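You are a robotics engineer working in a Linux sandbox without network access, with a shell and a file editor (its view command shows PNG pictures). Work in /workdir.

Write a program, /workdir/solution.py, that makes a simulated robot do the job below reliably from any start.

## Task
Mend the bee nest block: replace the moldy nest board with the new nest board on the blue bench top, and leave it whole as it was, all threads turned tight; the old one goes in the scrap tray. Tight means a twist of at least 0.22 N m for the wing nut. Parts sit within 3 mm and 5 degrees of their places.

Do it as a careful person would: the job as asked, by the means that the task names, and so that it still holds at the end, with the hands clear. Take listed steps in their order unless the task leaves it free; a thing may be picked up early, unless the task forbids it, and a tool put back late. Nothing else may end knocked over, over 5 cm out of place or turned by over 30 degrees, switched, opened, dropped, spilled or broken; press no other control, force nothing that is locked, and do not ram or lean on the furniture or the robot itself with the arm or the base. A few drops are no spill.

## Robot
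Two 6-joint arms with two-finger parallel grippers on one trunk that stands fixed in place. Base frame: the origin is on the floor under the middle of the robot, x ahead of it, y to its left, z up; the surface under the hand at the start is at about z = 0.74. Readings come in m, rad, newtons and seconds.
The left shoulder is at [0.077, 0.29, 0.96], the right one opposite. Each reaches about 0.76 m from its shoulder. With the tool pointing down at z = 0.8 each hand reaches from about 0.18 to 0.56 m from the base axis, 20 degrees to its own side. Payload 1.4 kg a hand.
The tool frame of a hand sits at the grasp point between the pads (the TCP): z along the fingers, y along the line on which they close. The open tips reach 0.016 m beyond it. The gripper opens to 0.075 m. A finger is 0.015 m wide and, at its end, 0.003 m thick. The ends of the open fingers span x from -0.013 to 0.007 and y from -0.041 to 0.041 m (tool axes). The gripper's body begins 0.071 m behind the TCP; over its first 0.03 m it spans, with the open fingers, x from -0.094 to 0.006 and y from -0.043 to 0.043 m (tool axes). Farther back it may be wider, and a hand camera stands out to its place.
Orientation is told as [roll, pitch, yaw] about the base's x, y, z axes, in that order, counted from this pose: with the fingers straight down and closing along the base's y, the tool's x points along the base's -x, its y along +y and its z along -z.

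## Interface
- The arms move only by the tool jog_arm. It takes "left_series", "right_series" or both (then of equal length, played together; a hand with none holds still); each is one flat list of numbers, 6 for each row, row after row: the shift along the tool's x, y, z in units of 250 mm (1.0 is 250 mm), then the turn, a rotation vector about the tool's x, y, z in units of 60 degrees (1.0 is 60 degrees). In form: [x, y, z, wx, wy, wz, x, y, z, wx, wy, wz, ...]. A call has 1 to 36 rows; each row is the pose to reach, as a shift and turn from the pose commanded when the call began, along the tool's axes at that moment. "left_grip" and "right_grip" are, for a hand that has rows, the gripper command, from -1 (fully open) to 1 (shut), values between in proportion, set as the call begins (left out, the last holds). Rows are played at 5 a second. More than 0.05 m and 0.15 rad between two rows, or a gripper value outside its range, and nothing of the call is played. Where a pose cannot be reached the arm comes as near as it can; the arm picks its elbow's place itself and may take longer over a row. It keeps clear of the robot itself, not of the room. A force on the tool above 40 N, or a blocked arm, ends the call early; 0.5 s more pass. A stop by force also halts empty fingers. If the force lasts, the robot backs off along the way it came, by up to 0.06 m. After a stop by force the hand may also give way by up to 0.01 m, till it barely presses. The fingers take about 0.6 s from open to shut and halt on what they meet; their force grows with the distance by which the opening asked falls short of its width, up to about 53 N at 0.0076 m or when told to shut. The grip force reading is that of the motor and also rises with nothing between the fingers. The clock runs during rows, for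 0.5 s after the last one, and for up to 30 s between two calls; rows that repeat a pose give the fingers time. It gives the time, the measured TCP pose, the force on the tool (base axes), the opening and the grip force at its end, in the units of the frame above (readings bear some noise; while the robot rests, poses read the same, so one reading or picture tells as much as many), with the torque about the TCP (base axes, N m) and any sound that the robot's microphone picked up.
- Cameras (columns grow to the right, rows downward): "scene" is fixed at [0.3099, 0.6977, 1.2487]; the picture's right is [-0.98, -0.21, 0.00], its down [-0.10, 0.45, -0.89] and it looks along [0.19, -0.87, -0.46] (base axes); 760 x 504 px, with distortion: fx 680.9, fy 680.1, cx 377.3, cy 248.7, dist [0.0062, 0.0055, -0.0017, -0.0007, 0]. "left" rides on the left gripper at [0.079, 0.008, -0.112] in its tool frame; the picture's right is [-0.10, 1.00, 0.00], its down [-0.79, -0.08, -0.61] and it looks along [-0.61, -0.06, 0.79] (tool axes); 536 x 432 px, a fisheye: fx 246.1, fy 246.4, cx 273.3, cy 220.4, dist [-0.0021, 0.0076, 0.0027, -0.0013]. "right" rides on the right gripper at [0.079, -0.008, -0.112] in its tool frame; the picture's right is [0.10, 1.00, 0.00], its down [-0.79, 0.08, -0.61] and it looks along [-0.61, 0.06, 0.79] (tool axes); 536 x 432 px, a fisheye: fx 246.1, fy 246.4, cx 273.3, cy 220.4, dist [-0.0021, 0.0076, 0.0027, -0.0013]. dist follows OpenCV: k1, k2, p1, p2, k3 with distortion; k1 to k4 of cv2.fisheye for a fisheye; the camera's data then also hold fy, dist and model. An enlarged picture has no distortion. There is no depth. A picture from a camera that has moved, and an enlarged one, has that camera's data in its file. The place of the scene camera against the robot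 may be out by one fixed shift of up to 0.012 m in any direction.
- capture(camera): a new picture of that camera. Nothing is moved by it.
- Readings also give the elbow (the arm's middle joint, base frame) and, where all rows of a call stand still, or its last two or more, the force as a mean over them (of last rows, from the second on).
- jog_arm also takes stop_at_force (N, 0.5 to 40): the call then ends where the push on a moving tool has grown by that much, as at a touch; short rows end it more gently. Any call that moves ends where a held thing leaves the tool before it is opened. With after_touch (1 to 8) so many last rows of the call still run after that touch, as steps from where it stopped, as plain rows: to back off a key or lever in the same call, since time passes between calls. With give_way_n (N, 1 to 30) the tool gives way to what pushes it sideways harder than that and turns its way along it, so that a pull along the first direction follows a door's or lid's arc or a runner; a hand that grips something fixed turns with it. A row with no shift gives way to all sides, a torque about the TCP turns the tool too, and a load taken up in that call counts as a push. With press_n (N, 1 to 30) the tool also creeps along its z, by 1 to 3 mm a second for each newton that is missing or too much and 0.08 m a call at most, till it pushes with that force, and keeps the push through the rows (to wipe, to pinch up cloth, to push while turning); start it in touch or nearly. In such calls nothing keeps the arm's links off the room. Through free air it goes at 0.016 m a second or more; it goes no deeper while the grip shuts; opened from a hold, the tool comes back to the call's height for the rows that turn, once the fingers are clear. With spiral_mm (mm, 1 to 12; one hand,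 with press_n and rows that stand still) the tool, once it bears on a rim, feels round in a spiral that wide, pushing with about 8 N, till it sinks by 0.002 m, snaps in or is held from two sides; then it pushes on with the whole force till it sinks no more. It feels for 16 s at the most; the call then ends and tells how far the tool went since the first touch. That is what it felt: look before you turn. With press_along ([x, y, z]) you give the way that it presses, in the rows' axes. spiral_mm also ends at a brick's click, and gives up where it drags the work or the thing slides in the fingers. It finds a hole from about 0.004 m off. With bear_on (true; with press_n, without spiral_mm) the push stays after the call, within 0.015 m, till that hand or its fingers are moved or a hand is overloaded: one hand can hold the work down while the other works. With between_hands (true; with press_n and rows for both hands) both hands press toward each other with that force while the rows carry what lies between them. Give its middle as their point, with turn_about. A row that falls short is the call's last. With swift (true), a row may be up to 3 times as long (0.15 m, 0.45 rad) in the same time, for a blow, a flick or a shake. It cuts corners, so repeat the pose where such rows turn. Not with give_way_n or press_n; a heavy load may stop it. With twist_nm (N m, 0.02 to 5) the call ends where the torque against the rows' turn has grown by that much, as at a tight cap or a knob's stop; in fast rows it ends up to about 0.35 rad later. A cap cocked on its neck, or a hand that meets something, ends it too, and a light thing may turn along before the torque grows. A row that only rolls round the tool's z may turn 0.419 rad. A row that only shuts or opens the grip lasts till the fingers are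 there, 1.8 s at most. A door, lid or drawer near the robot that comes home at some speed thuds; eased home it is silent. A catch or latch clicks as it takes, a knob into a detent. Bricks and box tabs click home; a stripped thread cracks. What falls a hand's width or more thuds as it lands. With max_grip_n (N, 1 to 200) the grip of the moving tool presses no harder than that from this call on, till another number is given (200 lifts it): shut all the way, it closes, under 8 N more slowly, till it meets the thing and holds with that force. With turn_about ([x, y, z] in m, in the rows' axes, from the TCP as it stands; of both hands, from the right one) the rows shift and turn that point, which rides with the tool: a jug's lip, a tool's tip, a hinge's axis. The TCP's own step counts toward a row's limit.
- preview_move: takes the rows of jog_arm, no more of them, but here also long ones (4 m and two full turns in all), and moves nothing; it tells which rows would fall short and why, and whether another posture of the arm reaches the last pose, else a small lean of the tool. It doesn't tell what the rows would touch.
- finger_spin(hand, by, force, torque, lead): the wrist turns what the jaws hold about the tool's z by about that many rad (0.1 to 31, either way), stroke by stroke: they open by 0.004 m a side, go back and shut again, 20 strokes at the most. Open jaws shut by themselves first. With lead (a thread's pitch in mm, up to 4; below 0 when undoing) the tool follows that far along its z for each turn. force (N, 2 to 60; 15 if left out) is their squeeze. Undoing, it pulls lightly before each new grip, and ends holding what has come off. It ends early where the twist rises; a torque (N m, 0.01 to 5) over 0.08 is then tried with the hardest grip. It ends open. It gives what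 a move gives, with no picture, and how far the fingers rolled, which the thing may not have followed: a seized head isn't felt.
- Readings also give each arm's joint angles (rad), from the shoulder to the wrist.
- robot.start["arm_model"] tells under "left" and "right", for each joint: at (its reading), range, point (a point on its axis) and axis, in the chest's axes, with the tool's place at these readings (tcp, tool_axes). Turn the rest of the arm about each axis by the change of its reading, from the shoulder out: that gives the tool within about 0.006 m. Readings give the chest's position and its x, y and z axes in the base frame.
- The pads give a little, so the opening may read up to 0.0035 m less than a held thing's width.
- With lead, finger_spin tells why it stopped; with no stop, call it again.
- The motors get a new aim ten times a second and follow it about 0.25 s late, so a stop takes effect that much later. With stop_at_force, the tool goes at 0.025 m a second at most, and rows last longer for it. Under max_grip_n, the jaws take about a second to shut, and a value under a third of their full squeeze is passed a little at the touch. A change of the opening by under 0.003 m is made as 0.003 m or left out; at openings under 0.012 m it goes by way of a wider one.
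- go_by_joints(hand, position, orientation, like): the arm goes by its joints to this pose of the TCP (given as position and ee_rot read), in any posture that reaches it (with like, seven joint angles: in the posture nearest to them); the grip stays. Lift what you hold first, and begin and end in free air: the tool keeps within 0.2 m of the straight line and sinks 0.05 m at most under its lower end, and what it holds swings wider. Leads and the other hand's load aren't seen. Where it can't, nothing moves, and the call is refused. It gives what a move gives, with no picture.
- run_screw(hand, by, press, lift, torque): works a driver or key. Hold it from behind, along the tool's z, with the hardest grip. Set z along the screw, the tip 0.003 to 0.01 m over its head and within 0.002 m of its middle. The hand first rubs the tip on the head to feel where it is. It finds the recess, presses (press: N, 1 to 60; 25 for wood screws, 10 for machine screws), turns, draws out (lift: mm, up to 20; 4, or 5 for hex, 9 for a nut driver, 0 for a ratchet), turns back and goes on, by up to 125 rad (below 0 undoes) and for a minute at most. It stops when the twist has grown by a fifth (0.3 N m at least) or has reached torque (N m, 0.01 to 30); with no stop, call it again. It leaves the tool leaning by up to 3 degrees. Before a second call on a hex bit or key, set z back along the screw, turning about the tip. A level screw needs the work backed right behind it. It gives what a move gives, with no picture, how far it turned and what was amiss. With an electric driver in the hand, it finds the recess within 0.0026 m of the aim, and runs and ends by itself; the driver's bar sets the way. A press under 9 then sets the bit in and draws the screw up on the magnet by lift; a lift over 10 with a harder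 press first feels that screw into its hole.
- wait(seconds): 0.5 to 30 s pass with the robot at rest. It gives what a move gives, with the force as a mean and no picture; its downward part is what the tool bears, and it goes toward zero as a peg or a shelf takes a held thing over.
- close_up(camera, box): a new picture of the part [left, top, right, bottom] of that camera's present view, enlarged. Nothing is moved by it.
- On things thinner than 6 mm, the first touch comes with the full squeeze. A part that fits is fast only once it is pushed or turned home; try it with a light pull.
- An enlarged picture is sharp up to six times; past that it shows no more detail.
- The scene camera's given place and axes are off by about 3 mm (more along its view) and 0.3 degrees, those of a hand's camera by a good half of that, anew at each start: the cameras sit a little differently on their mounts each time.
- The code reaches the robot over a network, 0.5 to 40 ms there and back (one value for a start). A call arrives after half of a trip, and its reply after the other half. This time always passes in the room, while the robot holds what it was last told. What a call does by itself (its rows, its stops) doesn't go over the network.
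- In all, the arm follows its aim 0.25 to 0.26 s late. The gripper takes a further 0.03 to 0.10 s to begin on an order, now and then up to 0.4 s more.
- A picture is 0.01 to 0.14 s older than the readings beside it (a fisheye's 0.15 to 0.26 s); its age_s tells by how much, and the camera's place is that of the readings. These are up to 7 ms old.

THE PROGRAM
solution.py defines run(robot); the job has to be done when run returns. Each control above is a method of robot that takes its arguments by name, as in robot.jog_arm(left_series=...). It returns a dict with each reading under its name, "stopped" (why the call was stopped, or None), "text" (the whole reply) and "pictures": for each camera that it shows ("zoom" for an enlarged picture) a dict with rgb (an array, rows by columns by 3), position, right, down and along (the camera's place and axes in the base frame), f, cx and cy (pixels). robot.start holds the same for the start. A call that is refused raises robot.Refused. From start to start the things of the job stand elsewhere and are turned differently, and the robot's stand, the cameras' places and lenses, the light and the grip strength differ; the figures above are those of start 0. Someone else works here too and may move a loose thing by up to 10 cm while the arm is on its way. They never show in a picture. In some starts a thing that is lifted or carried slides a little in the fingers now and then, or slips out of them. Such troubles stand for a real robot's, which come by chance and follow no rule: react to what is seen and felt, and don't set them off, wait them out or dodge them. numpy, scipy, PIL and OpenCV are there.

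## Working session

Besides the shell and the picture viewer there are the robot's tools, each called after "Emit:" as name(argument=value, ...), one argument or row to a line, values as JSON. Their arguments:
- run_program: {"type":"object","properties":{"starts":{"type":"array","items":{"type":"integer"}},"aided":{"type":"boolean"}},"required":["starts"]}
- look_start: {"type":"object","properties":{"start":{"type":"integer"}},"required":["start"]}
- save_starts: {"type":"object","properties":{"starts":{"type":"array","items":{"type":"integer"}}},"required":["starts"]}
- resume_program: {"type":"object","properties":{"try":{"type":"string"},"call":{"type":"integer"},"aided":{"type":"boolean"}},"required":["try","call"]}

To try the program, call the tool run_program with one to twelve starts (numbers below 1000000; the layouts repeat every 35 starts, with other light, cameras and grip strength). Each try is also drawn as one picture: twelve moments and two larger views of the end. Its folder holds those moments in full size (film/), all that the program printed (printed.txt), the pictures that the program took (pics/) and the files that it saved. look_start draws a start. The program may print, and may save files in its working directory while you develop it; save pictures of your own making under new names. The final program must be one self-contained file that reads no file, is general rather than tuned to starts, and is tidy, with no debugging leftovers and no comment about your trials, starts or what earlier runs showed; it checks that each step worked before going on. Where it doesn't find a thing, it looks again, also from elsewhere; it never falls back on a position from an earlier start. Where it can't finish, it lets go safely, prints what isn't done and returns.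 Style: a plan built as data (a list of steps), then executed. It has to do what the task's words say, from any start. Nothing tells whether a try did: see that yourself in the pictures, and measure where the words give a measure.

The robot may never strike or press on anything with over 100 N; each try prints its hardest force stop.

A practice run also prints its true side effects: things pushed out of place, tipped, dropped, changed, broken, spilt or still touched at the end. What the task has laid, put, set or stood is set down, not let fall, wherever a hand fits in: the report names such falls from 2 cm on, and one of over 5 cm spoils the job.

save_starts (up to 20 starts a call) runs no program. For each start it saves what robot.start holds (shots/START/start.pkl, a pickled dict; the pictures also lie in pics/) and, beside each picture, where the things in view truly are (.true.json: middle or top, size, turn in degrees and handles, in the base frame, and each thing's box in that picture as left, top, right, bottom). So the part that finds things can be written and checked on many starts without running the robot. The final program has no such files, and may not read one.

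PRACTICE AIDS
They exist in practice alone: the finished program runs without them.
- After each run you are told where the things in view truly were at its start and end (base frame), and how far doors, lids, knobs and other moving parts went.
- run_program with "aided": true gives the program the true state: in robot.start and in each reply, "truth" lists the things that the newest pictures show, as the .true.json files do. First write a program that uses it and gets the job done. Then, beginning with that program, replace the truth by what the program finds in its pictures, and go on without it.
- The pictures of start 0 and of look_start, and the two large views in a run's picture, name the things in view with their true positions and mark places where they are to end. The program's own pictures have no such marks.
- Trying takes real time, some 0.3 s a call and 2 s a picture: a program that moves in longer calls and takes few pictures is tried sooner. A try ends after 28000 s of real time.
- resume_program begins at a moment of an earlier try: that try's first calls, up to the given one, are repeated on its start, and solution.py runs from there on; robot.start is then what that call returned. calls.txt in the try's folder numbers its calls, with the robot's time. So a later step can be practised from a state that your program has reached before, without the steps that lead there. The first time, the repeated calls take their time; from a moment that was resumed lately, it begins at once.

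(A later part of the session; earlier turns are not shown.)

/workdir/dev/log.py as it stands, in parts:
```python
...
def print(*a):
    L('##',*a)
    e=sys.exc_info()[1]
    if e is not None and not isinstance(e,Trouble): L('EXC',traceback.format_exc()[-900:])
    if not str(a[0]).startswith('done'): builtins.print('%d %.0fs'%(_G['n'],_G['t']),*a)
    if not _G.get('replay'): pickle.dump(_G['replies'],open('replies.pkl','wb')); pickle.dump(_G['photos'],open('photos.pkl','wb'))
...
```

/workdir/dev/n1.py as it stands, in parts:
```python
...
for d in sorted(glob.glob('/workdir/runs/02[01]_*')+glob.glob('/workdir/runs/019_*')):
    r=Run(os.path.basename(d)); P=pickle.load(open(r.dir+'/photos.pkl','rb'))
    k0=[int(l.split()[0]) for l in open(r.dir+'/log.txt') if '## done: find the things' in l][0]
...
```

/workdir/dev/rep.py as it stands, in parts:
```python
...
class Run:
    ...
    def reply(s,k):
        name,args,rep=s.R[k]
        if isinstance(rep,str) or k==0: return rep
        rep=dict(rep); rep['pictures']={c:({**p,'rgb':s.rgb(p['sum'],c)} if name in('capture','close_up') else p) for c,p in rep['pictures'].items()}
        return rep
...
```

Emit:
run_program(
  starts=[105,106,107,108,109,110,111,112,113,114,115,116],
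  aided=false,
)

```text
start 105: the program ran to its end; ended at 1429 s after 857 calls; force stops 0; side effects: none; picture: runs/024_start105/film.png
truly, at the start (base frame, m): nest board middle [0.455, 0.035, 0.769], turned -30.0 degrees; nest board middle [0.455, 0.035, 0.784], turned -30.0 degrees; nest board middle [0.565, 0.191, 0.747], turned -88.0 degrees; nest board middle [0.455, 0.035, 0.814], turned -30.0 degrees; nest board middle [0.455, 0.035, 0.829], turned -30.0 degrees; roof board middle [0.455, 0.035, 0.845], turned -30.0 degrees; wing nut middle [0.426, -0.015, 0.862], turned -30.0 degrees; wing nut middle [0.484, 0.085, 0.862], turned -30.0 degrees; moldy nest board middle [0.455, 0.035, 0.799], turned -30.0 degrees; scrap tray top [0.561, -0.2, 0.744], turned -118.0 degrees; nest block foot middle [0.455, 0.035, 0.804], turned -30.0 degrees; escape cone middle [0.32, -0.4, 0.766], turned -90.0 degrees; scrap tray middle [0.561, -0.2, 0.751], turned -118.0 degrees; escape cone middle [0.32, -0.47, 0.766], turned -90.0 degrees; short batten middle [0.507, -0.427, 0.749], turned 0.0 degrees
truly, at the end (base frame, m): nest board middle [0.453, 0.033, 0.769], turned -30.0 degrees; nest board middle [0.453, 0.033, 0.784], turned -30.0 degrees; nest board middle [0.454, 0.034, 0.799], turned 150.0 degrees; nest board middle [0.454, 0.034, 0.814], turned -30.0 degrees; nest board middle [0.454, 0.034, 0.829], turned -30.0 degrees; roof board middle [0.454, 0.034, 0.844], turned -30.0 degrees; wing nut middle [0.425, -0.017, 0.862], turned 98.0 degrees; wing nut middle [0.483, 0.083, 0.862], turned 47.0 degrees; moldy nest board middle [0.563, -0.202, 0.751], turned -118.0 degrees; scrap tray top [0.561, -0.2, 0.744], turned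 -118.0 degrees; escape cone middle [0.32, -0.4, 0.766], turned -90.0 degrees; escape cone middle [0.32, -0.47, 0.766], turned -90.0 degrees; mini hive roof middle [0.37, 0.65, 0.755], turned -90.0 degrees; short batten middle [0.507, -0.427, 0.749], turned 0.0 degrees; short batten middle [0.507, -0.48, 0.749], turned 0.0 degrees; frame feeder middle [0.55, 0.532, 0.795], turned -90.0 degrees
done: find the things on the bench
done: tell which board is moldy
done: bring the block within easy reach
done: take off wing nut 1
done: take off wing nut 2
done: lay the roof aside
done: lay nest board 5 aside
done: lay nest board 4 aside
done: put the moldy board in the scrap tray
done: put the new nest board on the block
done: put nest board 4 on the block
done: put nest board 5 on the block
done: put the roof on the block
done: screw wing nut 1 on
done: screw wing nut 2 on
done: tighten wing nut 1
done: tighten wing nut 2
done: check that wing nut 1 is still tight
done: check that wing nut 2 is still tight
done: put the block back in its place
done: look the block over
done: take the hands away
The nest block is mended.

start 106: the program ran to its end; ended at 1446 s after 891 calls; force stops 0; side effects: none; picture: runs/024_start106/film.png
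truly, at the start (base frame, m): nest board middle [0.405, 0.085, 0.769], turned -30.0 degrees; nest board middle [0.405, 0.085, 0.784], turned -30.0 degrees; nest board middle [0.376, 0.272, 0.747], turned 116.0 degrees; nest board middle [0.405, 0.085, 0.814], turned -30.0 degrees; nest board middle [0.405, 0.085, 0.829], turned -30.0 degrees; roof board middle [0.405, 0.085, 0.845], turned -30.0 degrees; wing nut middle [0.376, 0.035, 0.862], turned -30.0 degrees; wing nut middle [0.434, 0.135, 0.862], turned -30.0 degrees; moldy nest board middle [0.405, 0.085, 0.799], turned -30.0 degrees; scrap tray top [0.394, -0.133, 0.744], turned -94.0 degrees; scrap tray middle [0.394, -0.133, 0.751], turned -94.0 degrees; nest block foot middle [0.405, 0.085, 0.804], turned -30.0 degrees; escape cone middle [0.27, -0.35, 0.766], turned -90.0 degrees; frame feeder middle [0.5, 0.582, 0.795], turned -90.0 degrees; escape cone middle [0.27, -0.42, 0.766], turned -90.0 degrees
truly, at the end (base frame, m): nest board middle [0.404, 0.087, 0.769], turned -30.0 degrees; nest board middle [0.404, 0.087, 0.784], turned -30.0 degrees; nest board middle [0.404, 0.088, 0.799], turned 150.0 degrees; nest board middle [0.404, 0.087, 0.814], turned -30.0 degrees; nest board middle [0.404, 0.087, 0.829], turned -30.0 degrees; roof board middle [0.404, 0.087, 0.844], turned -30.0 degrees; wing nut middle [0.375, 0.037, 0.862], turned 31.0 degrees; wing nut middle [0.432, 0.137, 0.862], turned 54.0 degrees; moldy nest board middle [0.397, -0.134, 0.751], turned -94.0 degrees; scrap tray top [0.394, -0.133, 0.744], turned -94.0 degrees; escape cone middle [0.27, -0.42, 0.766], turned -90.0 degrees; escape cone middle [0.27, -0.35, 0.766], turned -90.0 degrees; short batten middle [0.457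, -0.43, 0.749], turned 0.0 degrees; short batten middle [0.457, -0.377, 0.749], turned 0.0 degrees; frame feeder middle [0.5, 0.582, 0.795], turned -90.0 degrees; mini hive roof middle [0.32, 0.7, 0.755], turned -90.0 degrees
done: find the things on the bench
done: tell which board is moldy
done: bring the block within easy reach
done: take off wing nut 1
done: take off wing nut 2
done: lay the roof aside
done: lay nest board 5 aside
done: lay nest board 4 aside
done: put the moldy board in the scrap tray
done: put the new nest board on the block
done: put nest board 4 on the block
done: put nest board 5 on the block
done: put the roof on the block
done: screw wing nut 1 on
done: screw wing nut 2 on
done: tighten wing nut 1
done: tighten wing nut 2
done: check that wing nut 1 is still tight
done: check that wing nut 2 is still tight
done: put the block back in its place
done: look the block over
done: take the hands away
The nest block is mended.

start 107: the program ran to its end; ended at 1336 s after 816 calls; force stops 0; side effects: none; picture: runs/024_start107/film.png
truly, at the start (base frame, m): nest board middle [0.405, 0.085, 0.769], turned -30.0 degrees; nest board middle [0.405, 0.085, 0.784], turned -30.0 degrees; nest board middle [0.393, 0.307, 0.747], turned 68.0 degrees; nest board middle [0.405, 0.085, 0.814], turned -30.0 degrees; nest board middle [0.405, 0.085, 0.829], turned -30.0 degrees; roof board middle [0.405, 0.085, 0.845], turned -30.0 degrees; wing nut middle [0.376, 0.035, 0.862], turned -30.0 degrees; wing nut middle [0.434, 0.135, 0.862], turned -30.0 degrees; moldy nest board middle [0.405, 0.085, 0.799], turned -30.0 degrees; scrap tray top [0.46, -0.147, 0.744], turned -108.0 degrees; nest block foot middle [0.405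, 0.085, 0.804], turned -30.0 degrees; scrap tray middle [0.46, -0.147, 0.751], turned -108.0 degrees; escape cone middle [0.27, -0.35, 0.766], turned -90.0 degrees; escape cone middle [0.27, -0.42, 0.766], turned -90.0 degrees; frame feeder middle [0.5, 0.582, 0.795], turned -90.0 degrees; short batten middle [0.457, -0.377, 0.749], turned 0.0 degrees
truly, at the end (base frame, m): nest board middle [0.406, 0.087, 0.769], turned -30.0 degrees; nest board middle [0.406, 0.087, 0.784], turned -30.0 degrees; nest board middle [0.406, 0.087, 0.799], turned -30.0 degrees; nest board middle [0.406, 0.087, 0.814], turned -30.0 degrees; nest board middle [0.407, 0.087, 0.829], turned -30.0 degrees; roof board middle [0.406, 0.087, 0.844], turned -30.0 degrees; wing nut middle [0.378, 0.036, 0.862], turned 9.0 degrees; wing nut middle [0.435, 0.137, 0.862], turned 46.0 degrees; moldy nest board middle [0.461, -0.149, 0.751], turned -108.0 degrees; scrap tray top [0.46, -0.147, 0.744], turned -108.0 degrees; escape cone middle [0.27, -0.42, 0.766], turned -90.0 degrees; escape cone middle [0.27, -0.35, 0.766], turned -90.0 degrees; short batten middle [0.457, -0.43, 0.749], turned 0.0 degrees; short batten middle [0.457, -0.377, 0.749], turned 0.0 degrees; frame feeder middle [0.5, 0.582, 0.795], turned -90.0 degrees; mini hive roof middle [0.32, 0.7, 0.755], turned -90.0 degrees
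done: find the things on the bench
done: tell which board is moldy
done: bring the block within easy reach
done: take off wing nut 1
done: take off wing nut 2
done: lay the roof aside
done: lay nest board 5 aside
done: lay nest board 4 aside
done: put the moldy board in the scrap tray
done: put the new nest board on the block
done: put nest board 4 on the block
done: put nest board 5 on the block
done: put the roof on the block
done: screw wing nut 1 on
trying to screw wing nut 2 on: wing nut 2 is not where it was
done: screw wing nut 2 on
done: tighten wing nut 1
done: tighten wing nut 2
done: check that wing nut 1 is still tight
done: check that wing nut 2 is still tight
done: put the block back in its place
done: look the block over
done: take the hands away
The nest block is mended.

start 108: the program ran to its end; ended at 1309 s after 798 calls; force stops 0; side effects: none; picture: runs/024_start108/film.png
truly, at the start (base frame, m): nest board middle [0.455, 0.135, 0.769], turned -30.0 degrees; nest board middle [0.455, 0.135, 0.784], turned -30.0 degrees; nest board middle [0.436, 0.335, 0.747], turned 127.0 degrees; nest board middle [0.455, 0.135, 0.814], turned -30.0 degrees; nest board middle [0.455, 0.135, 0.829], turned -30.0 degrees; roof board middle [0.455, 0.135, 0.845], turned -30.0 degrees; wing nut middle [0.426, 0.085, 0.862], turned -30.0 degrees; wing nut middle [0.484, 0.185, 0.862], turned -30.0 degrees; moldy nest board middle [0.455, 0.135, 0.799], turned -30.0 degrees; scrap tray top [0.484, -0.139, 0.744], turned -92.0 degrees; nest block foot middle [0.455, 0.135, 0.804], turned -30.0 degrees; scrap tray middle [0.484, -0.139, 0.751], turned -92.0 degrees; escape cone middle [0.32, -0.3, 0.766], turned -90.0 degrees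; escape cone middle [0.32, -0.37, 0.766], turned -90.0 degrees; short batten middle [0.507, -0.327, 0.749], turned 0.0 degrees
truly, at the end (base frame, m): nest board middle [0.455, 0.136, 0.769], turned -30.0 degrees; nest board middle [0.455, 0.136, 0.784], turned -30.0 degrees; nest board middle [0.455, 0.137, 0.799], turned 151.0 degrees; nest board middle [0.455, 0.137, 0.814], turned -29.0 degrees; nest board middle [0.456, 0.137, 0.829], turned -29.0 degrees; roof board middle [0.456, 0.137, 0.844], turned -30.0 degrees; wing nut middle [0.427, 0.086, 0.862], turned 40.0 degrees; wing nut middle [0.484, 0.187, 0.862], turned 59.0 degrees; moldy nest board middle [0.481, -0.142, 0.751], turned -93.0 degrees; scrap tray top [0.484, -0.139, 0.744], turned -92.0 degrees; escape cone middle [0.32, -0.37, 0.766], turned -90.0 degrees; escape cone middle [0.32, -0.3, 0.766], turned -90.0 degrees; long batten middle [0.297, -0.685, 0.749], turned -90.0 degrees; long batten middle [0.35, -0.685, 0.749], turned -90.0 degrees; short batten middle [0.507, -0.38, 0.749], turned 0.0 degrees; short batten middle [0.507, -0.327, 0.749], turned 0.0 degrees
done: find the things on the bench
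done: tell which board is moldy
done: bring the block within easy reach
done: take off wing nut 1
done: take off wing nut 2
done: lay the roof aside
done: lay nest board 5 aside
done: lay nest board 4 aside
done: put the moldy board in the scrap tray
done: put the new nest board on the block
done: put nest board 4 on the block
done: put nest board 5 on the block
done: put the roof on the block
done: screw wing nut 1 on
done: screw wing nut 2 on
done: tighten wing nut 1
done: tighten wing nut 2
done: check that wing nut 1 is still tight
done: check that wing nut 2 is still tight
done: put the block back in its place
done: look the block over
done: take the hands away
The nest block is mended.

start 109: the program ran to its end; ended at 1300 s after 796 calls; force stops 0; side effects: none; picture: runs/024_start109/film.png
truly, at the start (base frame, m): nest board middle [0.405, -0.065, 0.769], turned -30.0 degrees; nest board middle [0.405, -0.065, 0.784], turned -30.0 degrees; nest board middle [0.436, 0.206, 0.747], turned -149.0 degrees; nest board middle [0.405, -0.065, 0.814], turned -30.0 degrees; nest board middle [0.405, -0.065, 0.829], turned -30.0 degrees; roof board middle [0.405, -0.065, 0.845], turned -30.0 degrees; wing nut middle [0.376, -0.115, 0.862], turned -30.0 degrees; wing nut middle [0.434, -0.015, 0.862], turned -30.0 degrees; moldy nest board middle [0.405, -0.065, 0.799], turned -30.0 degrees; scrap tray top [0.424, -0.326, 0.744], turned -100.0 degrees; scrap tray middle [0.424, -0.326, 0.751], turned -100.0 degrees; nest block foot middle [0.405, -0.065, 0.804], turned -30.0 degrees; escape cone middle [0.27, -0.5, 0.766], turned -90.0 degrees; short batten middle [0.457, -0.527, 0.749], turned 0.0 degrees; escape cone middle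 [0.27, -0.57, 0.766], turned -90.0 degrees; short batten middle [0.457, -0.58, 0.749], turned 0.0 degrees
truly, at the end (base frame, m): nest board middle [0.407, -0.065, 0.769], turned -30.0 degrees; nest board middle [0.407, -0.065, 0.784], turned -30.0 degrees; nest board middle [0.407, -0.065, 0.799], turned 150.0 degrees; nest board middle [0.407, -0.065, 0.814], turned -30.0 degrees; nest board middle [0.407, -0.065, 0.829], turned -30.0 degrees; roof board middle [0.407, -0.065, 0.844], turned -30.0 degrees; wing nut middle [0.378, -0.116, 0.862], turned 99.0 degrees; wing nut middle [0.437, -0.015, 0.862], turned 109.0 degrees; moldy nest board middle [0.425, -0.325, 0.751], turned -100.0 degrees; scrap tray top [0.424, -0.326, 0.744], turned -100.0 degrees; escape cone middle [0.27, -0.5, 0.766], turned -90.0 degrees; escape cone middle [0.27, -0.57, 0.766], turned -90.0 degrees; mini hive roof middle [0.32, 0.55, 0.755], turned -90.0 degrees; scrap tray middle [0.424, -0.326, 0.751], turned -100.0 degrees; frame feeder middle [0.5, 0.432, 0.795], turned -90.0 degrees; mini frame middle [0.5, 0.477, 0.795], turned -90.0 degrees
done: find the things on the bench
done: tell which board is moldy
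done: bring the block within easy reach
done: take off wing nut 1
done: take off wing nut 2
done: lay the roof aside
done: lay nest board 5 aside
done: lay nest board 4 aside
done: put the moldy board in the scrap tray
done: put the new nest board on the block
done: put nest board 4 on the block
done: put nest board 5 on the block
done: put the roof on the block
done: screw wing nut 1 on
done: screw wing nut 2 on
done: tighten wing nut 1
done: tighten wing nut 2
done: check that wing nut 1 is still tight
done: check that wing nut 2 is still tight
done: put the block back in its place
done: look the block over
done: take the hands away
The nest block is mended.

start 110: the program ran to its end; ended at 1411 s after 863 calls; force stops 0; side effects: none; picture: runs/024_start110/film.png
truly, at the start (base frame, m): nest board middle [0.505, 0.085, 0.769], turned -30.0 degrees; nest board middle [0.505, 0.085, 0.784], turned -30.0 degrees; nest board middle [0.509, 0.301, 0.747], turned 117.0 degrees; nest board middle [0.505, 0.085, 0.814], turned -30.0 degrees; nest board middle [0.505, 0.085, 0.829], turned -30.0 degrees; roof board middle [0.505, 0.085, 0.845], turned -30.0 degrees; wing nut middle [0.476, 0.035, 0.862], turned -30.0 degrees; wing nut middle [0.534, 0.135, 0.862], turned -30.0 degrees; moldy nest board middle [0.505, 0.085, 0.799], turned -30.0 degrees; scrap tray top [0.454, -0.112, 0.744], turned -95.0 degrees; scrap tray middle [0.454, -0.112, 0.751], turned -95.0 degrees; nest block foot middle [0.505, 0.085, 0.804], turned -30.0 degrees; escape cone middle [0.37, -0.35, 0.766], turned -90.0 degrees; escape cone middle [0.37, -0.42, 0.766], turned -90.0 degrees
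truly, at the end (base frame, m): nest board middle [0.507, 0.086, 0.769], turned -30.0 degrees; nest board middle [0.507, 0.086, 0.784], turned -30.0 degrees; nest board middle [0.508, 0.087, 0.799], turned 150.0 degrees; nest board middle [0.508, 0.086, 0.814], turned -30.0 degrees; nest board middle [0.508, 0.086, 0.829], turned -30.0 degrees; roof board middle [0.507, 0.086, 0.844], turned -30.0 degrees; wing nut middle [0.478, 0.036, 0.862], turned 32.0 degrees; wing nut middle [0.536, 0.137, 0.862], turned 49.0 degrees; moldy nest board middle [0.451, -0.113, 0.751], turned -96.0 degrees; scrap tray top [0.454, -0.112, 0.744], turned -95.0 degrees; escape cone middle [0.37, -0.42, 0.766], turned -90.0 degrees; escape cone middle [0.37, -0.35, 0.766], turned -90.0 degrees; long batten middle [0.347, -0.735, 0.749], turned -90.0 degrees; mini hive roof middle [0.42, 0.7, 0.755], turned -90.0 degrees; short batten middle [0.557, -0.43, 0.749], turned 0.0 degrees
done: find the things on the bench
done: tell which board is moldy
done: bring the block within easy reach
done: take off wing nut 1
done: take off wing nut 2
done: lay the roof aside
done: lay nest board 5 aside
done: lay nest board 4 aside
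done: put the moldy board in the scrap tray
done: put the new nest board on the block
done: put nest board 4 on the block
done: put nest board 5 on the block
done: put the roof on the block
done: screw wing nut 1 on
done: screw wing nut 2 on
done: tighten wing nut 1
done: tighten wing nut 2
done: check that wing nut 1 is still tight
done: check that wing nut 2 is still tight
done: put the block back in its place
done: look the block over
done: take the hands away
The nest block is mended.

start 111: the program ran to its end; ended at 1439 s after 909 calls; force stops 0; side effects: none; picture: runs/024_start111/film.png
truly, at the start (base frame, m): nest board middle [0.405, -0.065, 0.769], turned -30.0 degrees; nest board middle [0.405, -0.065, 0.784], turned -30.0 degrees; nest board middle [0.458, 0.15, 0.747], turned 21.0 degrees; nest board middle [0.405, -0.065, 0.814], turned -30.0 degrees; nest board middle [0.405, -0.065, 0.829], turned -30.0 degrees; roof board middle [0.405, -0.065, 0.845], turned -30.0 degrees; wing nut middle [0.376, -0.115, 0.862], turned -30.0 degrees; wing nut middle [0.434, -0.015, 0.862], turned -30.0 degrees; moldy nest board middle [0.405, -0.065, 0.799], turned -30.0 degrees; scrap tray top [0.401, -0.327, 0.744], turned -92.0 degrees; nest block foot middle [0.405, -0.065, 0.804], turned -30.0 degrees; scrap tray middle [0.401, -0.327, 0.751], turned -92.0 degrees; escape cone middle [0.27, -0.5, 0.766], turned -90.0 degrees
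truly, at the end (base frame, m): nest board middle [0.405, -0.066, 0.769], turned -30.0 degrees; nest board middle [0.405, -0.066, 0.784], turned -30.0 degrees; nest board middle [0.405, -0.066, 0.799], turned -30.0 degrees; nest board middle [0.406, -0.066, 0.814], turned -30.0 degrees; nest board middle [0.405, -0.066, 0.829], turned -30.0 degrees; roof board middle [0.406, -0.066, 0.844], turned -30.0 degrees; wing nut middle [0.377, -0.116, 0.862], turned 98.0 degrees; wing nut middle [0.435, -0.016, 0.862], turned -77.0 degrees; moldy nest board middle [0.399, -0.329, 0.751], turned -92.0 degrees; scrap tray top [0.401, -0.327, 0.744], turned -92.0 degrees; escape cone middle [0.27, -0.5, 0.766], turned -90.0 degrees; escape cone middle [0.27, -0.57, 0.766], turned -90.0 degrees; mini hive roof middle [0.32, 0.55, 0.755], turned -90.0 degrees; scrap tray middle [0.401, -0.327, 0.751], turned -92.0 degrees; mini frame middle [0.5, 0.477, 0.795], turned -90.0 degrees; frame feeder middle [0.5, 0.432, 0.795], turned -90.0 degrees
done: find the things on the bench
done: tell which board is moldy
done: bring the block within easy reach
done: take off wing nut 1
done: take off wing nut 2
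done: lay the roof aside
done: lay nest board 5 aside
done: lay nest board 4 aside
done: put the moldy board in the scrap tray
done: put the new nest board on the block
done: put nest board 4 on the block
done: put nest board 5 on the block
done: put the roof on the block
done: screw wing nut 1 on
done: screw wing nut 2 on
done: tighten wing nut 1
done: tighten wing nut 2
done: check that wing nut 1 is still tight
done: check that wing nut 2 is still tight
done: put the block back in its place
done: look the block over
done: take the hands away
The nest block is mended.

start 112: the program ran to its end; ended at 1380 s after 832 calls; force stops 0; side effects: none; picture: runs/024_start112/film.png
truly, at the start (base frame, m): nest board middle [0.405, -0.015, 0.769], turned -30.0 degrees; nest board middle [0.405, -0.015, 0.784], turned -30.0 degrees; nest board middle [0.419, 0.199, 0.747], turned 138.0 degrees; nest board middle [0.405, -0.015, 0.814], turned -30.0 degrees; nest board middle [0.405, -0.015, 0.829], turned -30.0 degrees; roof board middle [0.405, -0.015, 0.845], turned -30.0 degrees; wing nut middle [0.376, -0.065, 0.862], turned -30.0 degrees; wing nut middle [0.434, 0.035, 0.862], turned -30.0 degrees; moldy nest board middle [0.405, -0.015, 0.799], turned -30.0 degrees; scrap tray top [0.355, -0.292, 0.744], turned -77.0 degrees; nest block foot middle [0.405, -0.015, 0.804], turned -30.0 degrees; scrap tray middle [0.355, -0.292, 0.751], turned -77.0 degrees; escape cone middle [0.27, -0.45, 0.766], turned -90.0 degrees; leaflet middle [0.667, 0.062, 0.873], turned -99.0 degrees; escape cone middle [0.27, -0.52, 0.766], turned -90.0 degrees; short batten middle [0.457, -0.477, 0.749], turned 0.0 degrees
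truly, at the end (base frame, m): nest board middle [0.409, -0.015, 0.769], turned -30.0 degrees; nest board middle [0.409, -0.015, 0.784], turned -30.0 degrees; nest board middle [0.408, -0.015, 0.799], turned -30.0 degrees; nest board middle [0.409, -0.015, 0.814], turned -30.0 degrees; nest board middle [0.408, -0.016, 0.829], turned -30.0 degrees; roof board middle [0.409, -0.016, 0.844], turned -30.0 degrees; wing nut middle [0.38, -0.065, 0.862], turned 106.0 degrees; wing nut middle [0.437, 0.035, 0.862], turned 31.0 degrees; moldy nest board middle [0.354, -0.295, 0.751], turned -77.0 degrees; scrap tray top [0.355, -0.292, 0.744], turned -77.0 degrees; escape cone middle [0.27, -0.45, 0.766], turned -90.0 degrees; escape cone middle [0.27, -0.52, 0.766], turned -90.0 degrees; scrap tray middle [0.355, -0.292, 0.751], turned -77.0 degrees; mini hive roof middle [0.32, 0.6, 0.755], turned -90.0 degrees; short batten middle [0.457, -0.477, 0.749], turned 0.0 degrees; frame feeder middle [0.5, 0.482, 0.795], turned -90.0 degrees
done: find the things on the bench
done: tell which board is moldy
done: bring the block within easy reach
done: take off wing nut 1
done: take off wing nut 2
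done: lay the roof aside
done: lay nest board 5 aside
done: lay nest board 4 aside
done: put the moldy board in the scrap tray
done: put the new nest board on the block
done: put nest board 4 on the block
done: put nest board 5 on the block
done: put the roof on the block
done: screw wing nut 1 on
done: screw wing nut 2 on
done: tighten wing nut 1
done: tighten wing nut 2
done: check that wing nut 1 is still tight
done: check that wing nut 2 is still tight
done: put the block back in its place
done: look the block over
done: take the hands away
The nest block is mended.

start 113: the program ran to its end; ended at 1403 s after 832 calls; force stops 0; side effects: none; picture: runs/024_start113/film.png
truly, at the start (base frame, m): nest board middle [0.405, 0.035, 0.769], turned -30.0 degrees; nest board middle [0.405, 0.035, 0.784], turned -30.0 degrees; nest board middle [0.349, 0.294, 0.747], turned 95.0 degrees; nest board middle [0.405, 0.035, 0.814], turned -30.0 degrees; nest board middle [0.405, 0.035, 0.829], turned -30.0 degrees; roof board middle [0.405, 0.035, 0.845], turned -30.0 degrees; wing nut middle [0.376, -0.015, 0.862], turned -30.0 degrees; wing nut middle [0.434, 0.085, 0.862], turned -30.0 degrees; moldy nest board middle [0.405, 0.035, 0.799], turned -30.0 degrees; scrap tray top [0.439, -0.235, 0.744], turned -97.0 degrees; nest block foot middle [0.405, 0.035, 0.804], turned -30.0 degrees; scrap tray middle [0.439, -0.235, 0.751], turned -97.0 degrees; escape cone middle [0.27, -0.4, 0.766], turned -90.0 degrees; leaflet middle [0.702, 0.027, 0.873], turned -85.0 degrees; escape cone middle [0.27, -0.47, 0.766], turned -90.0 degrees
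truly, at the end (base frame, m): nest board middle [0.407, 0.035, 0.769], turned -30.0 degrees; nest board middle [0.407, 0.036, 0.784], turned -30.0 degrees; nest board middle [0.407, 0.036, 0.799], turned 150.0 degrees; nest board middle [0.407, 0.036, 0.814], turned -30.0 degrees; nest board middle [0.407, 0.036, 0.829], turned -30.0 degrees; roof board middle [0.407, 0.036, 0.844], turned -30.0 degrees; wing nut middle [0.378, -0.015, 0.862], turned 108.0 degrees; wing nut middle [0.436, 0.086, 0.862], turned 41.0 degrees; moldy nest board middle [0.439, -0.237, 0.751], turned -97.0 degrees; scrap tray top [0.439, -0.235, 0.744], turned -97.0 degrees; escape cone middle [0.27, -0.4, 0.766], turned -90.0 degrees; escape cone middle [0.27, -0.47, 0.766], turned -90.0 degrees; short batten middle [0.457, -0.427, 0.749], turned 0.0 degrees; short batten middle [0.457, -0.48, 0.749], turned 0.0 degrees; mini hive roof middle [0.32, 0.65, 0.755], turned -90.0 degrees; scrap tray middle [0.439, -0.235, 0.751], turned -97.0 degrees
done: find the things on the bench
done: tell which board is moldy
done: bring the block within easy reach
done: take off wing nut 1
done: take off wing nut 2
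done: lay the roof aside
done: lay nest board 5 aside
done: lay nest board 4 aside
done: put the moldy board in the scrap tray
done: put the new nest board on the block
done: put nest board 4 on the block
done: put nest board 5 on the block
done: put the roof on the block
done: screw wing nut 1 on
done: screw wing nut 2 on
done: tighten wing nut 1
done: tighten wing nut 2
done: check that wing nut 1 is still tight
done: check that wing nut 2 is still tight
done: put the block back in its place
done: look the block over
done: take the hands away
The nest block is mended.

start 114: the program ran to its end; ended at 1303 s after 791 calls; force stops 0; side effects: none; picture: runs/024_start114/film.png
truly, at the start (base frame, m): nest board middle [0.455, 0.085, 0.769], turned -30.0 degrees; nest board middle [0.455, 0.085, 0.784], turned -30.0 degrees; nest board middle [0.486, 0.276, 0.747], turned 116.0 degrees; nest board middle [0.455, 0.085, 0.814], turned -30.0 degrees; nest board middle [0.455, 0.085, 0.829], turned -30.0 degrees; roof board middle [0.455, 0.085, 0.845], turned -30.0 degrees; wing nut middle [0.426, 0.035, 0.862], turned -30.0 degrees; wing nut middle [0.484, 0.135, 0.862], turned -30.0 degrees; moldy nest board middle [0.455, 0.085, 0.799], turned -30.0 degrees; scrap tray top [0.422, -0.178, 0.744], turned -86.0 degrees; scrap tray middle [0.422, -0.178, 0.751], turned -86.0 degrees; nest block foot middle [0.455, 0.085, 0.804], turned -30.0 degrees; escape cone middle [0.32, -0.35, 0.766], turned -90.0 degrees; escape cone middle [0.32, -0.42, 0.766], turned -90.0 degrees
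truly, at the end (base frame, m): nest board middle [0.457, 0.085, 0.769], turned -30.0 degrees; nest board middle [0.457, 0.085, 0.784], turned -30.0 degrees; nest board middle [0.457, 0.085, 0.799], turned 150.0 degrees; nest board middle [0.457, 0.085, 0.814], turned -30.0 degrees; nest board middle [0.457, 0.085, 0.829], turned -30.0 degrees; roof board middle [0.457, 0.085, 0.844], turned -30.0 degrees; wing nut middle [0.429, 0.034, 0.862], turned -148.0 degrees; wing nut middle [0.486, 0.135, 0.862], turned 56.0 degrees; moldy nest board middle [0.42, -0.18, 0.751], turned -86.0 degrees; scrap tray top [0.422, -0.178, 0.744], turned -86.0 degrees; escape cone middle [0.32, -0.42, 0.766], turned -90.0 degrees; escape cone middle [0.32, -0.35, 0.766], turned -90.0 degrees; short batten middle [0.507, -0.43, 0.749], turned 0.0 degrees; short batten middle [0.507, -0.377, 0.749], turned 0.0 degrees; long batten middle [0.297, -0.735, 0.749], turned -90.0 degrees; scrap tray middle [0.422, -0.178, 0.751], turned -86.0 degrees
done: find the things on the bench
done: tell which board is moldy
done: bring the block within easy reach
done: take off wing nut 1
done: take off wing nut 2
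done: lay the roof aside
done: lay nest board 5 aside
done: lay nest board 4 aside
done: put the moldy board in the scrap tray
done: put the new nest board on the block
done: put nest board 4 on the block
done: put nest board 5 on the block
done: put the roof on the block
done: screw wing nut 1 on
done: screw wing nut 2 on
done: tighten wing nut 1
done: tighten wing nut 2
done: check that wing nut 1 is still tight
done: check that wing nut 2 is still tight
done: put the block back in its place
done: look the block over
done: take the hands away
The nest block is mended.

start 115: the program ran to its end; ended at 1377 s after 855 calls; force stops 0; side effects: none; picture: runs/024_start115/film.png
truly, at the start (base frame, m): nest board middle [0.455, -0.065, 0.769], turned -30.0 degrees; nest board middle [0.455, -0.065, 0.784], turned -30.0 degrees; nest board middle [0.459, 0.123, 0.747], turned -101.0 degrees; nest board middle [0.455, -0.065, 0.814], turned -30.0 degrees; nest board middle [0.455, -0.065, 0.829], turned -30.0 degrees; roof board middle [0.455, -0.065, 0.845], turned -30.0 degrees; wing nut middle [0.426, -0.115, 0.862], turned -30.0 degrees; wing nut middle [0.484, -0.015, 0.862], turned -30.0 degrees; moldy nest board middle [0.455, -0.065, 0.799], turned -30.0 degrees; scrap tray top [0.463, -0.318, 0.744], turned -110.0 degrees; scrap tray middle [0.463, -0.318, 0.751], turned -110.0 degrees; nest block foot middle [0.455, -0.065, 0.804], turned -30.0 degrees; escape cone middle [0.32, -0.5, 0.766], turned -90.0 degrees; escape cone middle [0.32, -0.57, 0.766], turned -90.0 degrees; short batten middle [0.507, -0.527, 0.749], turned 0.0 degrees; short batten middle [0.507, -0.58, 0.749], turned 0.0 degrees
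truly, at the end (base frame, m): nest board middle [0.457, -0.065, 0.769], turned -30.0 degrees; nest board middle [0.457, -0.065, 0.784], turned -30.0 degrees; nest board middle [0.457, -0.065, 0.799], turned 150.0 degrees; nest board middle [0.457, -0.065, 0.814], turned -30.0 degrees; nest board middle [0.457, -0.065, 0.829], turned -30.0 degrees; roof board middle [0.457, -0.065, 0.844], turned -30.0 degrees; wing nut middle [0.428, -0.115, 0.862], turned 98.0 degrees; wing nut middle [0.486, -0.014, 0.862], turned 106.0 degrees; moldy nest board middle [0.463, -0.319, 0.751], turned -110.0 degrees; scrap tray top [0.463, -0.318, 0.744], turned -110.0 degrees; escape cone middle [0.32, -0.5, 0.766], turned -90.0 degrees; escape cone middle [0.32, -0.57, 0.766], turned -90.0 degrees; mini hive roof middle [0.37, 0.55, 0.755], turned -90.0 degrees; scrap tray middle [0.463, -0.318, 0.751], turned -110.0 degrees; short batten middle [0.507, -0.527, 0.749], turned 0.0 degrees; mini frame middle [0.55, 0.477, 0.795], turned -90.0 degrees
done: find the things on the bench
done: tell which board is moldy
done: bring the block within easy reach
done: take off wing nut 1
done: take off wing nut 2
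done: lay the roof aside
done: lay nest board 5 aside
done: lay nest board 4 aside
done: put the moldy board in the scrap tray
done: put the new nest board on the block
done: put nest board 4 on the block
done: put nest board 5 on the block
done: put the roof on the block
trying to screw wing nut 1 on: the fingers missed wing nut 1
done: screw wing nut 1 on
done: screw wing nut 2 on
done: tighten wing nut 1
done: tighten wing nut 2
done: check that wing nut 1 is still tight
done: check that wing nut 2 is still tight
done: put the block back in its place
done: look the block over
done: take the hands away
The nest block is mended.

start 116: the program ran to its end; ended at 1433 s after 871 calls; force stops 0; side effects: none; picture: runs/024_start116/film.png
truly, at the start (base frame, m): nest board middle [0.405, 0.035, 0.769], turned -30.0 degrees; nest board middle [0.405, 0.035, 0.784], turned -30.0 degrees; nest board middle [0.317, 0.278, 0.747], turned -7.0 degrees; nest board middle [0.405, 0.035, 0.814], turned -30.0 degrees; nest board middle [0.405, 0.035, 0.829], turned -30.0 degrees; roof board middle [0.405, 0.035, 0.845], turned -30.0 degrees; wing nut middle [0.376, -0.015, 0.862], turned -30.0 degrees; wing nut middle [0.434, 0.085, 0.862], turned -30.0 degrees; moldy nest board middle [0.405, 0.035, 0.799], turned -30.0 degrees; scrap tray top [0.351, -0.242, 0.744], turned -79.0 degrees; nest block foot middle [0.405, 0.035, 0.804], turned -30.0 degrees; scrap tray middle [0.351, -0.242, 0.751], turned -79.0 degrees; escape cone middle [0.27, -0.4, 0.766], turned -90.0 degrees
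truly, at the end (base frame, m): nest board middle [0.404, 0.037, 0.769], turned -30.0 degrees; nest board middle [0.404, 0.037, 0.784], turned -30.0 degrees; nest board middle [0.404, 0.038, 0.799], turned -30.0 degrees; nest board middle [0.404, 0.038, 0.814], turned -30.0 degrees; nest board middle [0.404, 0.037, 0.829], turned -30.0 degrees; roof board middle [0.404, 0.037, 0.844], turned -30.0 degrees; wing nut middle [0.375, -0.013, 0.862], turned 104.0 degrees; wing nut middle [0.433, 0.087, 0.862], turned 41.0 degrees; moldy nest board middle [0.35, -0.241, 0.751], turned -79.0 degrees; scrap tray top [0.351, -0.242, 0.744], turned -79.0 degrees; escape cone middle [0.27, -0.4, 0.766], turned -90.0 degrees; escape cone middle [0.27, -0.47, 0.766], turned -90.0 degrees; scrap tray middle [0.351, -0.242, 0.751], turned -79.0 degrees; short batten middle [0.457, -0.427, 0.749], turned 0.0 degrees; mini hive roof middle [0.32, 0.65, 0.755], turned -90.0 degrees; short batten middle [0.457, -0.48, 0.749], turned 0.0 degrees
done: find the things on the bench
done: tell which board is moldy
done: bring the block within easy reach
done: take off wing nut 1
done: take off wing nut 2
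done: lay the roof aside
done: lay nest board 5 aside
done: lay nest board 4 aside
done: put the moldy board in the scrap tray
trying to put the new nest board on the block: the new nest board is not where it was
done: put the new nest board on the block
done: put nest board 4 on the block
done: put nest board 5 on the block
done: put the roof on the block
done: screw wing nut 1 on
done: screw wing nut 2 on
done: tighten wing nut 1
done: tighten wing nut 2
done: check that wing nut 1 is still tight
done: check that wing nut 2 is still tight
done: put the block back in its place
done: look the block over
done: take the hands away
The nest block is mended.
```

```bash
cd /workdir; ls start0/pics shots 2>/dev/null | head -30; python3 - <<'E'
import json,glob
f=sorted(glob.glob('/workdir/shots/*/pics/*.true.json')+glob.glob('/workdir/start0/pics/*.true.json'))
print(len(f),f[:3])
d=json.load(open([x for x in f if 'scene' in x][0]))
for t in (d if isinstance(d,list) else d.get('things',d)):
    print(t)
E
ls runs/024_start112 runs/024_start112/film; ls runs/024_start112/pics | wc -l
```

```text
shots:
0
1
10
11
12
13
14
15
16
17
18
19
2
20
21
22
23
24
25
26
27
28
29
3
30
31
32
33
34
105 ['/workdir/shots/0/pics/000_left.true.json', '/workdir/shots/0/pics/000_right.true.json', '/workdir/shots/0/pics/000_scene.true.json']
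{'name': 'nest board', 'centre': [0.455, 0.035, 0.769], 'size': [0.058, 0.15, 0.015], 'yaw': -30.0, 'tilt': 0, 'foot_top_z': [0.762, 0.777], 'box': [326, 327, 446, 394]}
{'name': 'nest board', 'centre': [0.455, 0.035, 0.784], 'size': [0.058, 0.15, 0.015], 'yaw': -30.0, 'tilt': 0, 'foot_top_z': [0.777, 0.792], 'box': [325, 317, 446, 383]}
{'name': 'nest board', 'centre': [0.565, 0.191, 0.747], 'size': [0.058, 0.15, 0.015], 'yaw': -88.0, 'tilt': 0, 'foot_top_z': [0.74, 0.755], 'box': [176, 406, 331, 474]}
{'name': 'nest board', 'centre': [0.455, 0.035, 0.814], 'size': [0.058, 0.15, 0.015], 'yaw': -30.0, 'tilt': 0, 'foot_top_z': [0.807, 0.822], 'box': [324, 297, 447, 361]}
{'name': 'nest board', 'centre': [0.455, 0.035, 0.829], 'size': [0.058, 0.15, 0.015], 'yaw': -30.0, 'tilt': 0, 'foot_top_z': [0.822, 0.837], 'box': [323, 285, 447, 350]}
{'name': 'roof board', 'centre': [0.455, 0.035, 0.845], 'size': [0.058, 0.16, 0.016], 'yaw': -30.0, 'tilt': 0, 'foot_top_z': [0.837, 0.853], 'box': [319, 258, 451, 341]}
{'name': 'wing nut', 'centre': [0.426, -0.015, 0.862], 'size': [0.034, 0.013, 0.019], 'yaw': -30.0, 'tilt': 0, 'foot_top_z': [0.853, 0.872], 'box': [409, 254, 433, 274]}
{'name': 'wing nut', 'centre': [0.484, 0.085, 0.862], 'size': [0.034, 0.013, 0.019], 'yaw': -30.0, 'tilt': 0, 'foot_top_z': [0.853, 0.872], 'box': [340, 290, 364, 313]}
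{'name': 'moldy nest board', 'centre': [0.455, 0.035, 0.799], 'size': [0.058, 0.15, 0.015], 'yaw': -30.0, 'tilt': 0, 'foot_top_z': [0.792, 0.807], 'box': [325, 307, 447, 372]}
{'name': 'scrap tray', 'top': [0.561, -0.2, 0.744], 'size': [0.119, 0.209], 'yaw': -118.0}
{'name': 'nest block foot', 'centre': [0.455, 0.035, 0.804], 'size': [0.1, 0.19, 0.129], 'yaw': -30.0, 'tilt': 0, 'foot_top_z': [0.74, 0.869], 'box': [301, 258, 468, 427]}
{'name': 'escape cone', 'centre': [0.32, -0.4, 0.766], 'size': [0.036, 0.036, 0.052], 'yaw': -90.0, 'tilt': 0, 'foot_top_z': [0.74, 0.792]}
{'name': 'scrap tray', 'centre': [0.561, -0.2, 0.751], 'size': [0.125, 0.215, 0.022], 'yaw': -118.0, 'tilt': 0, 'foot_top_z': [0.74, 0.762], 'box': [278, 225, 426, 293]}
{'name': 'escape cone', 'centre': [0.32, -0.47, 0.766], 'size': [0.036, 0.036, 0.052], 'yaw': -90.0, 'tilt': 0, 'foot_top_z': [0.74, 0.792]}
runs/024_start112:
calls.txt
film
film.png
pics
printed.txt
solution.py

runs/024_start112/film:
00_0s.png
01_42s.png
02_90s.png
03_133s.png
04_226s.png
05_317s.png
06_494s.png
07_682s.png
08_841s.png
09_983s.png
10_1212s.png
11_1380s.png
388
```

View /workdir/start0/pics/000_scene.png

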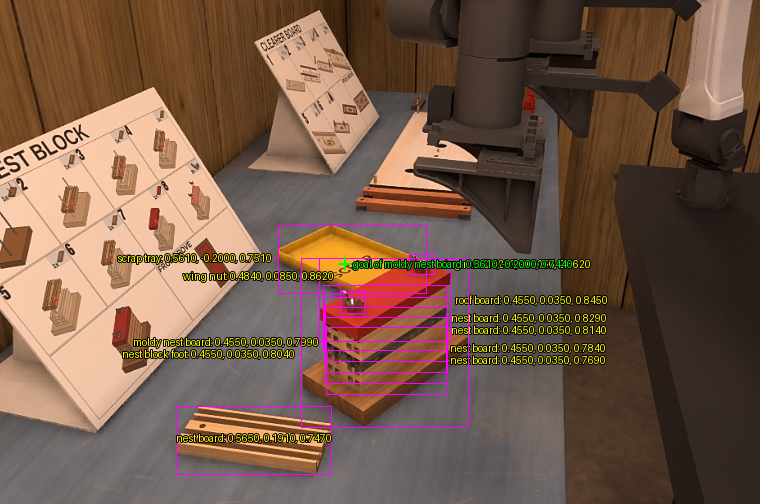

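View /workdir/runs/024_start112/film.png

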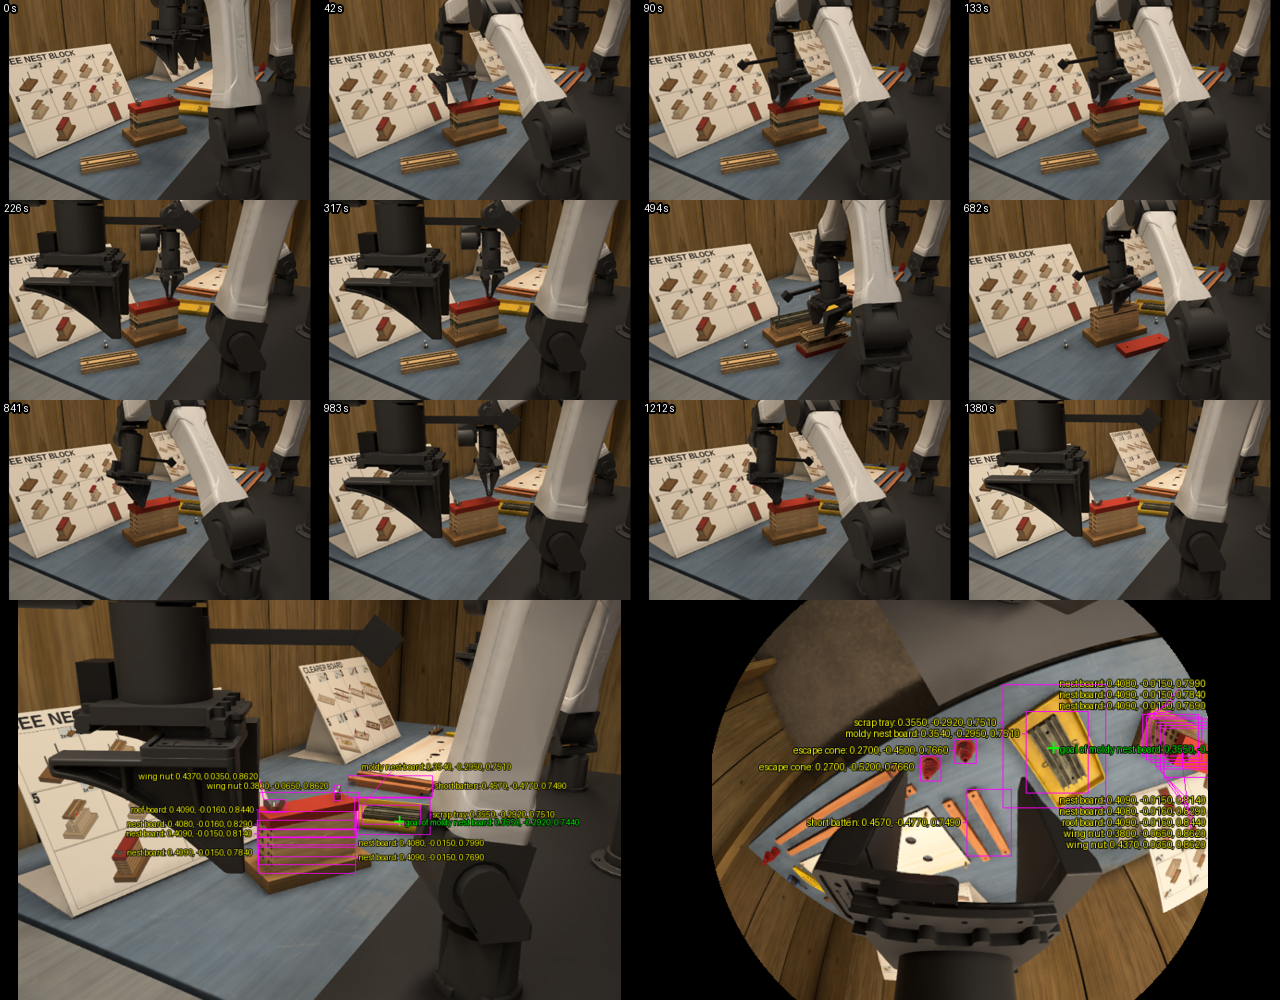

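```bash
cd /workdir/dev; cat > a.py <<'E'
from rep import *
out=[]
for name in ['023_start53','023_start62','023_start66']:
    r=Run(name); P=pickle.load(open(r.dir+'/photos.pkl','rb'))
    c=[]
    for p in P:
        t=p['things'].get('the new nest board')
        if t and not p['whole'] and not t[2] and not t[3]:
            d=np.linalg.norm(p['tool'][:3,3]-t[1][:3,3])
            if d<0.09: c.append(p['k'])
    k=c[0]; im=list(r.reply(k)['pictures'].values())[0]['rgb']; out.append(cv2.resize(im,(520,520)))
cv2.imwrite('v.png',np.hstack(out)[...,::-1])
E
python3 a.py
```

```text
(no output)
```

View /workdir/dev/v.png

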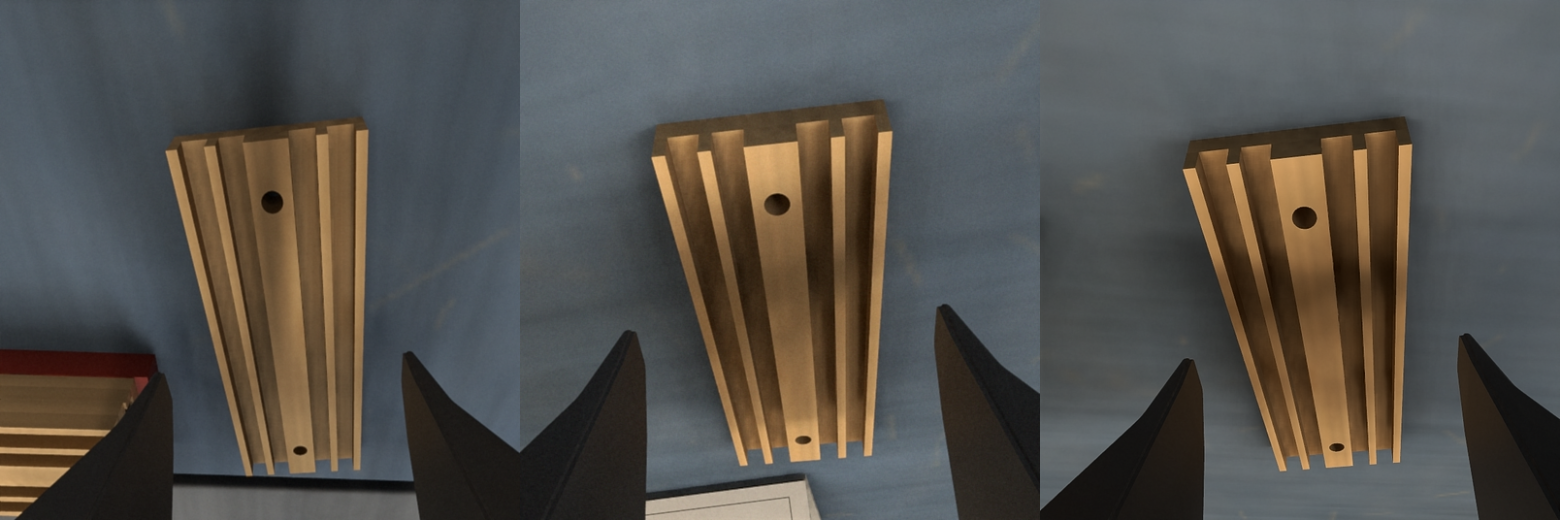

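```bash
cd /workdir/runs/024_start115; cat printed.txt | tail -12; sed -n 1,8p calls.txt | cut -c1-220; wc -l calls.txt; grep -n "capture" calls.txt | cut -c1-160; ls pics | tail -5; ls pics | grep -v zoom
```

```text
done: put the roof on the block
trying to screw wing nut 1 on: the fingers missed wing nut 1
done: screw wing nut 1 on
done: screw wing nut 2 on
done: tighten wing nut 1
done: tighten wing nut 2
done: check that wing nut 1 is still tight
done: check that wing nut 2 is still tight
done: put the block back in its place
done: look the block over
done: take the hands away
The nest block is mended.
1 0.8 s go_by_joints
2 3.5 s jog_arm
3 4.2 s go_by_joints
4 6.2 s jog_arm
5 6.2 s capture
6 6.2 s close_up
7 6.9 s close_up
8 7.7 s close_up
855 calls.txt
5:5 6.2 s capture
11:11 11.3 s capture
15:15 17.6 s capture
19:19 21.4 s capture
22:22 26.2 s capture
849:849 1370.6 s capture
912_zoom.png
913_zoom.json
913_zoom.png
914_zoom.json
914_zoom.png
000_left.json
000_left.png
000_right.json
000_right.png
000_scene.json
000_scene.png
006_left.json
006_left.png
013_left.json
013_left.png
018_right.json
018_right.png
022_right.json
022_right.png
026_right.json
026_right.png
911_right.json
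911_right.png
```

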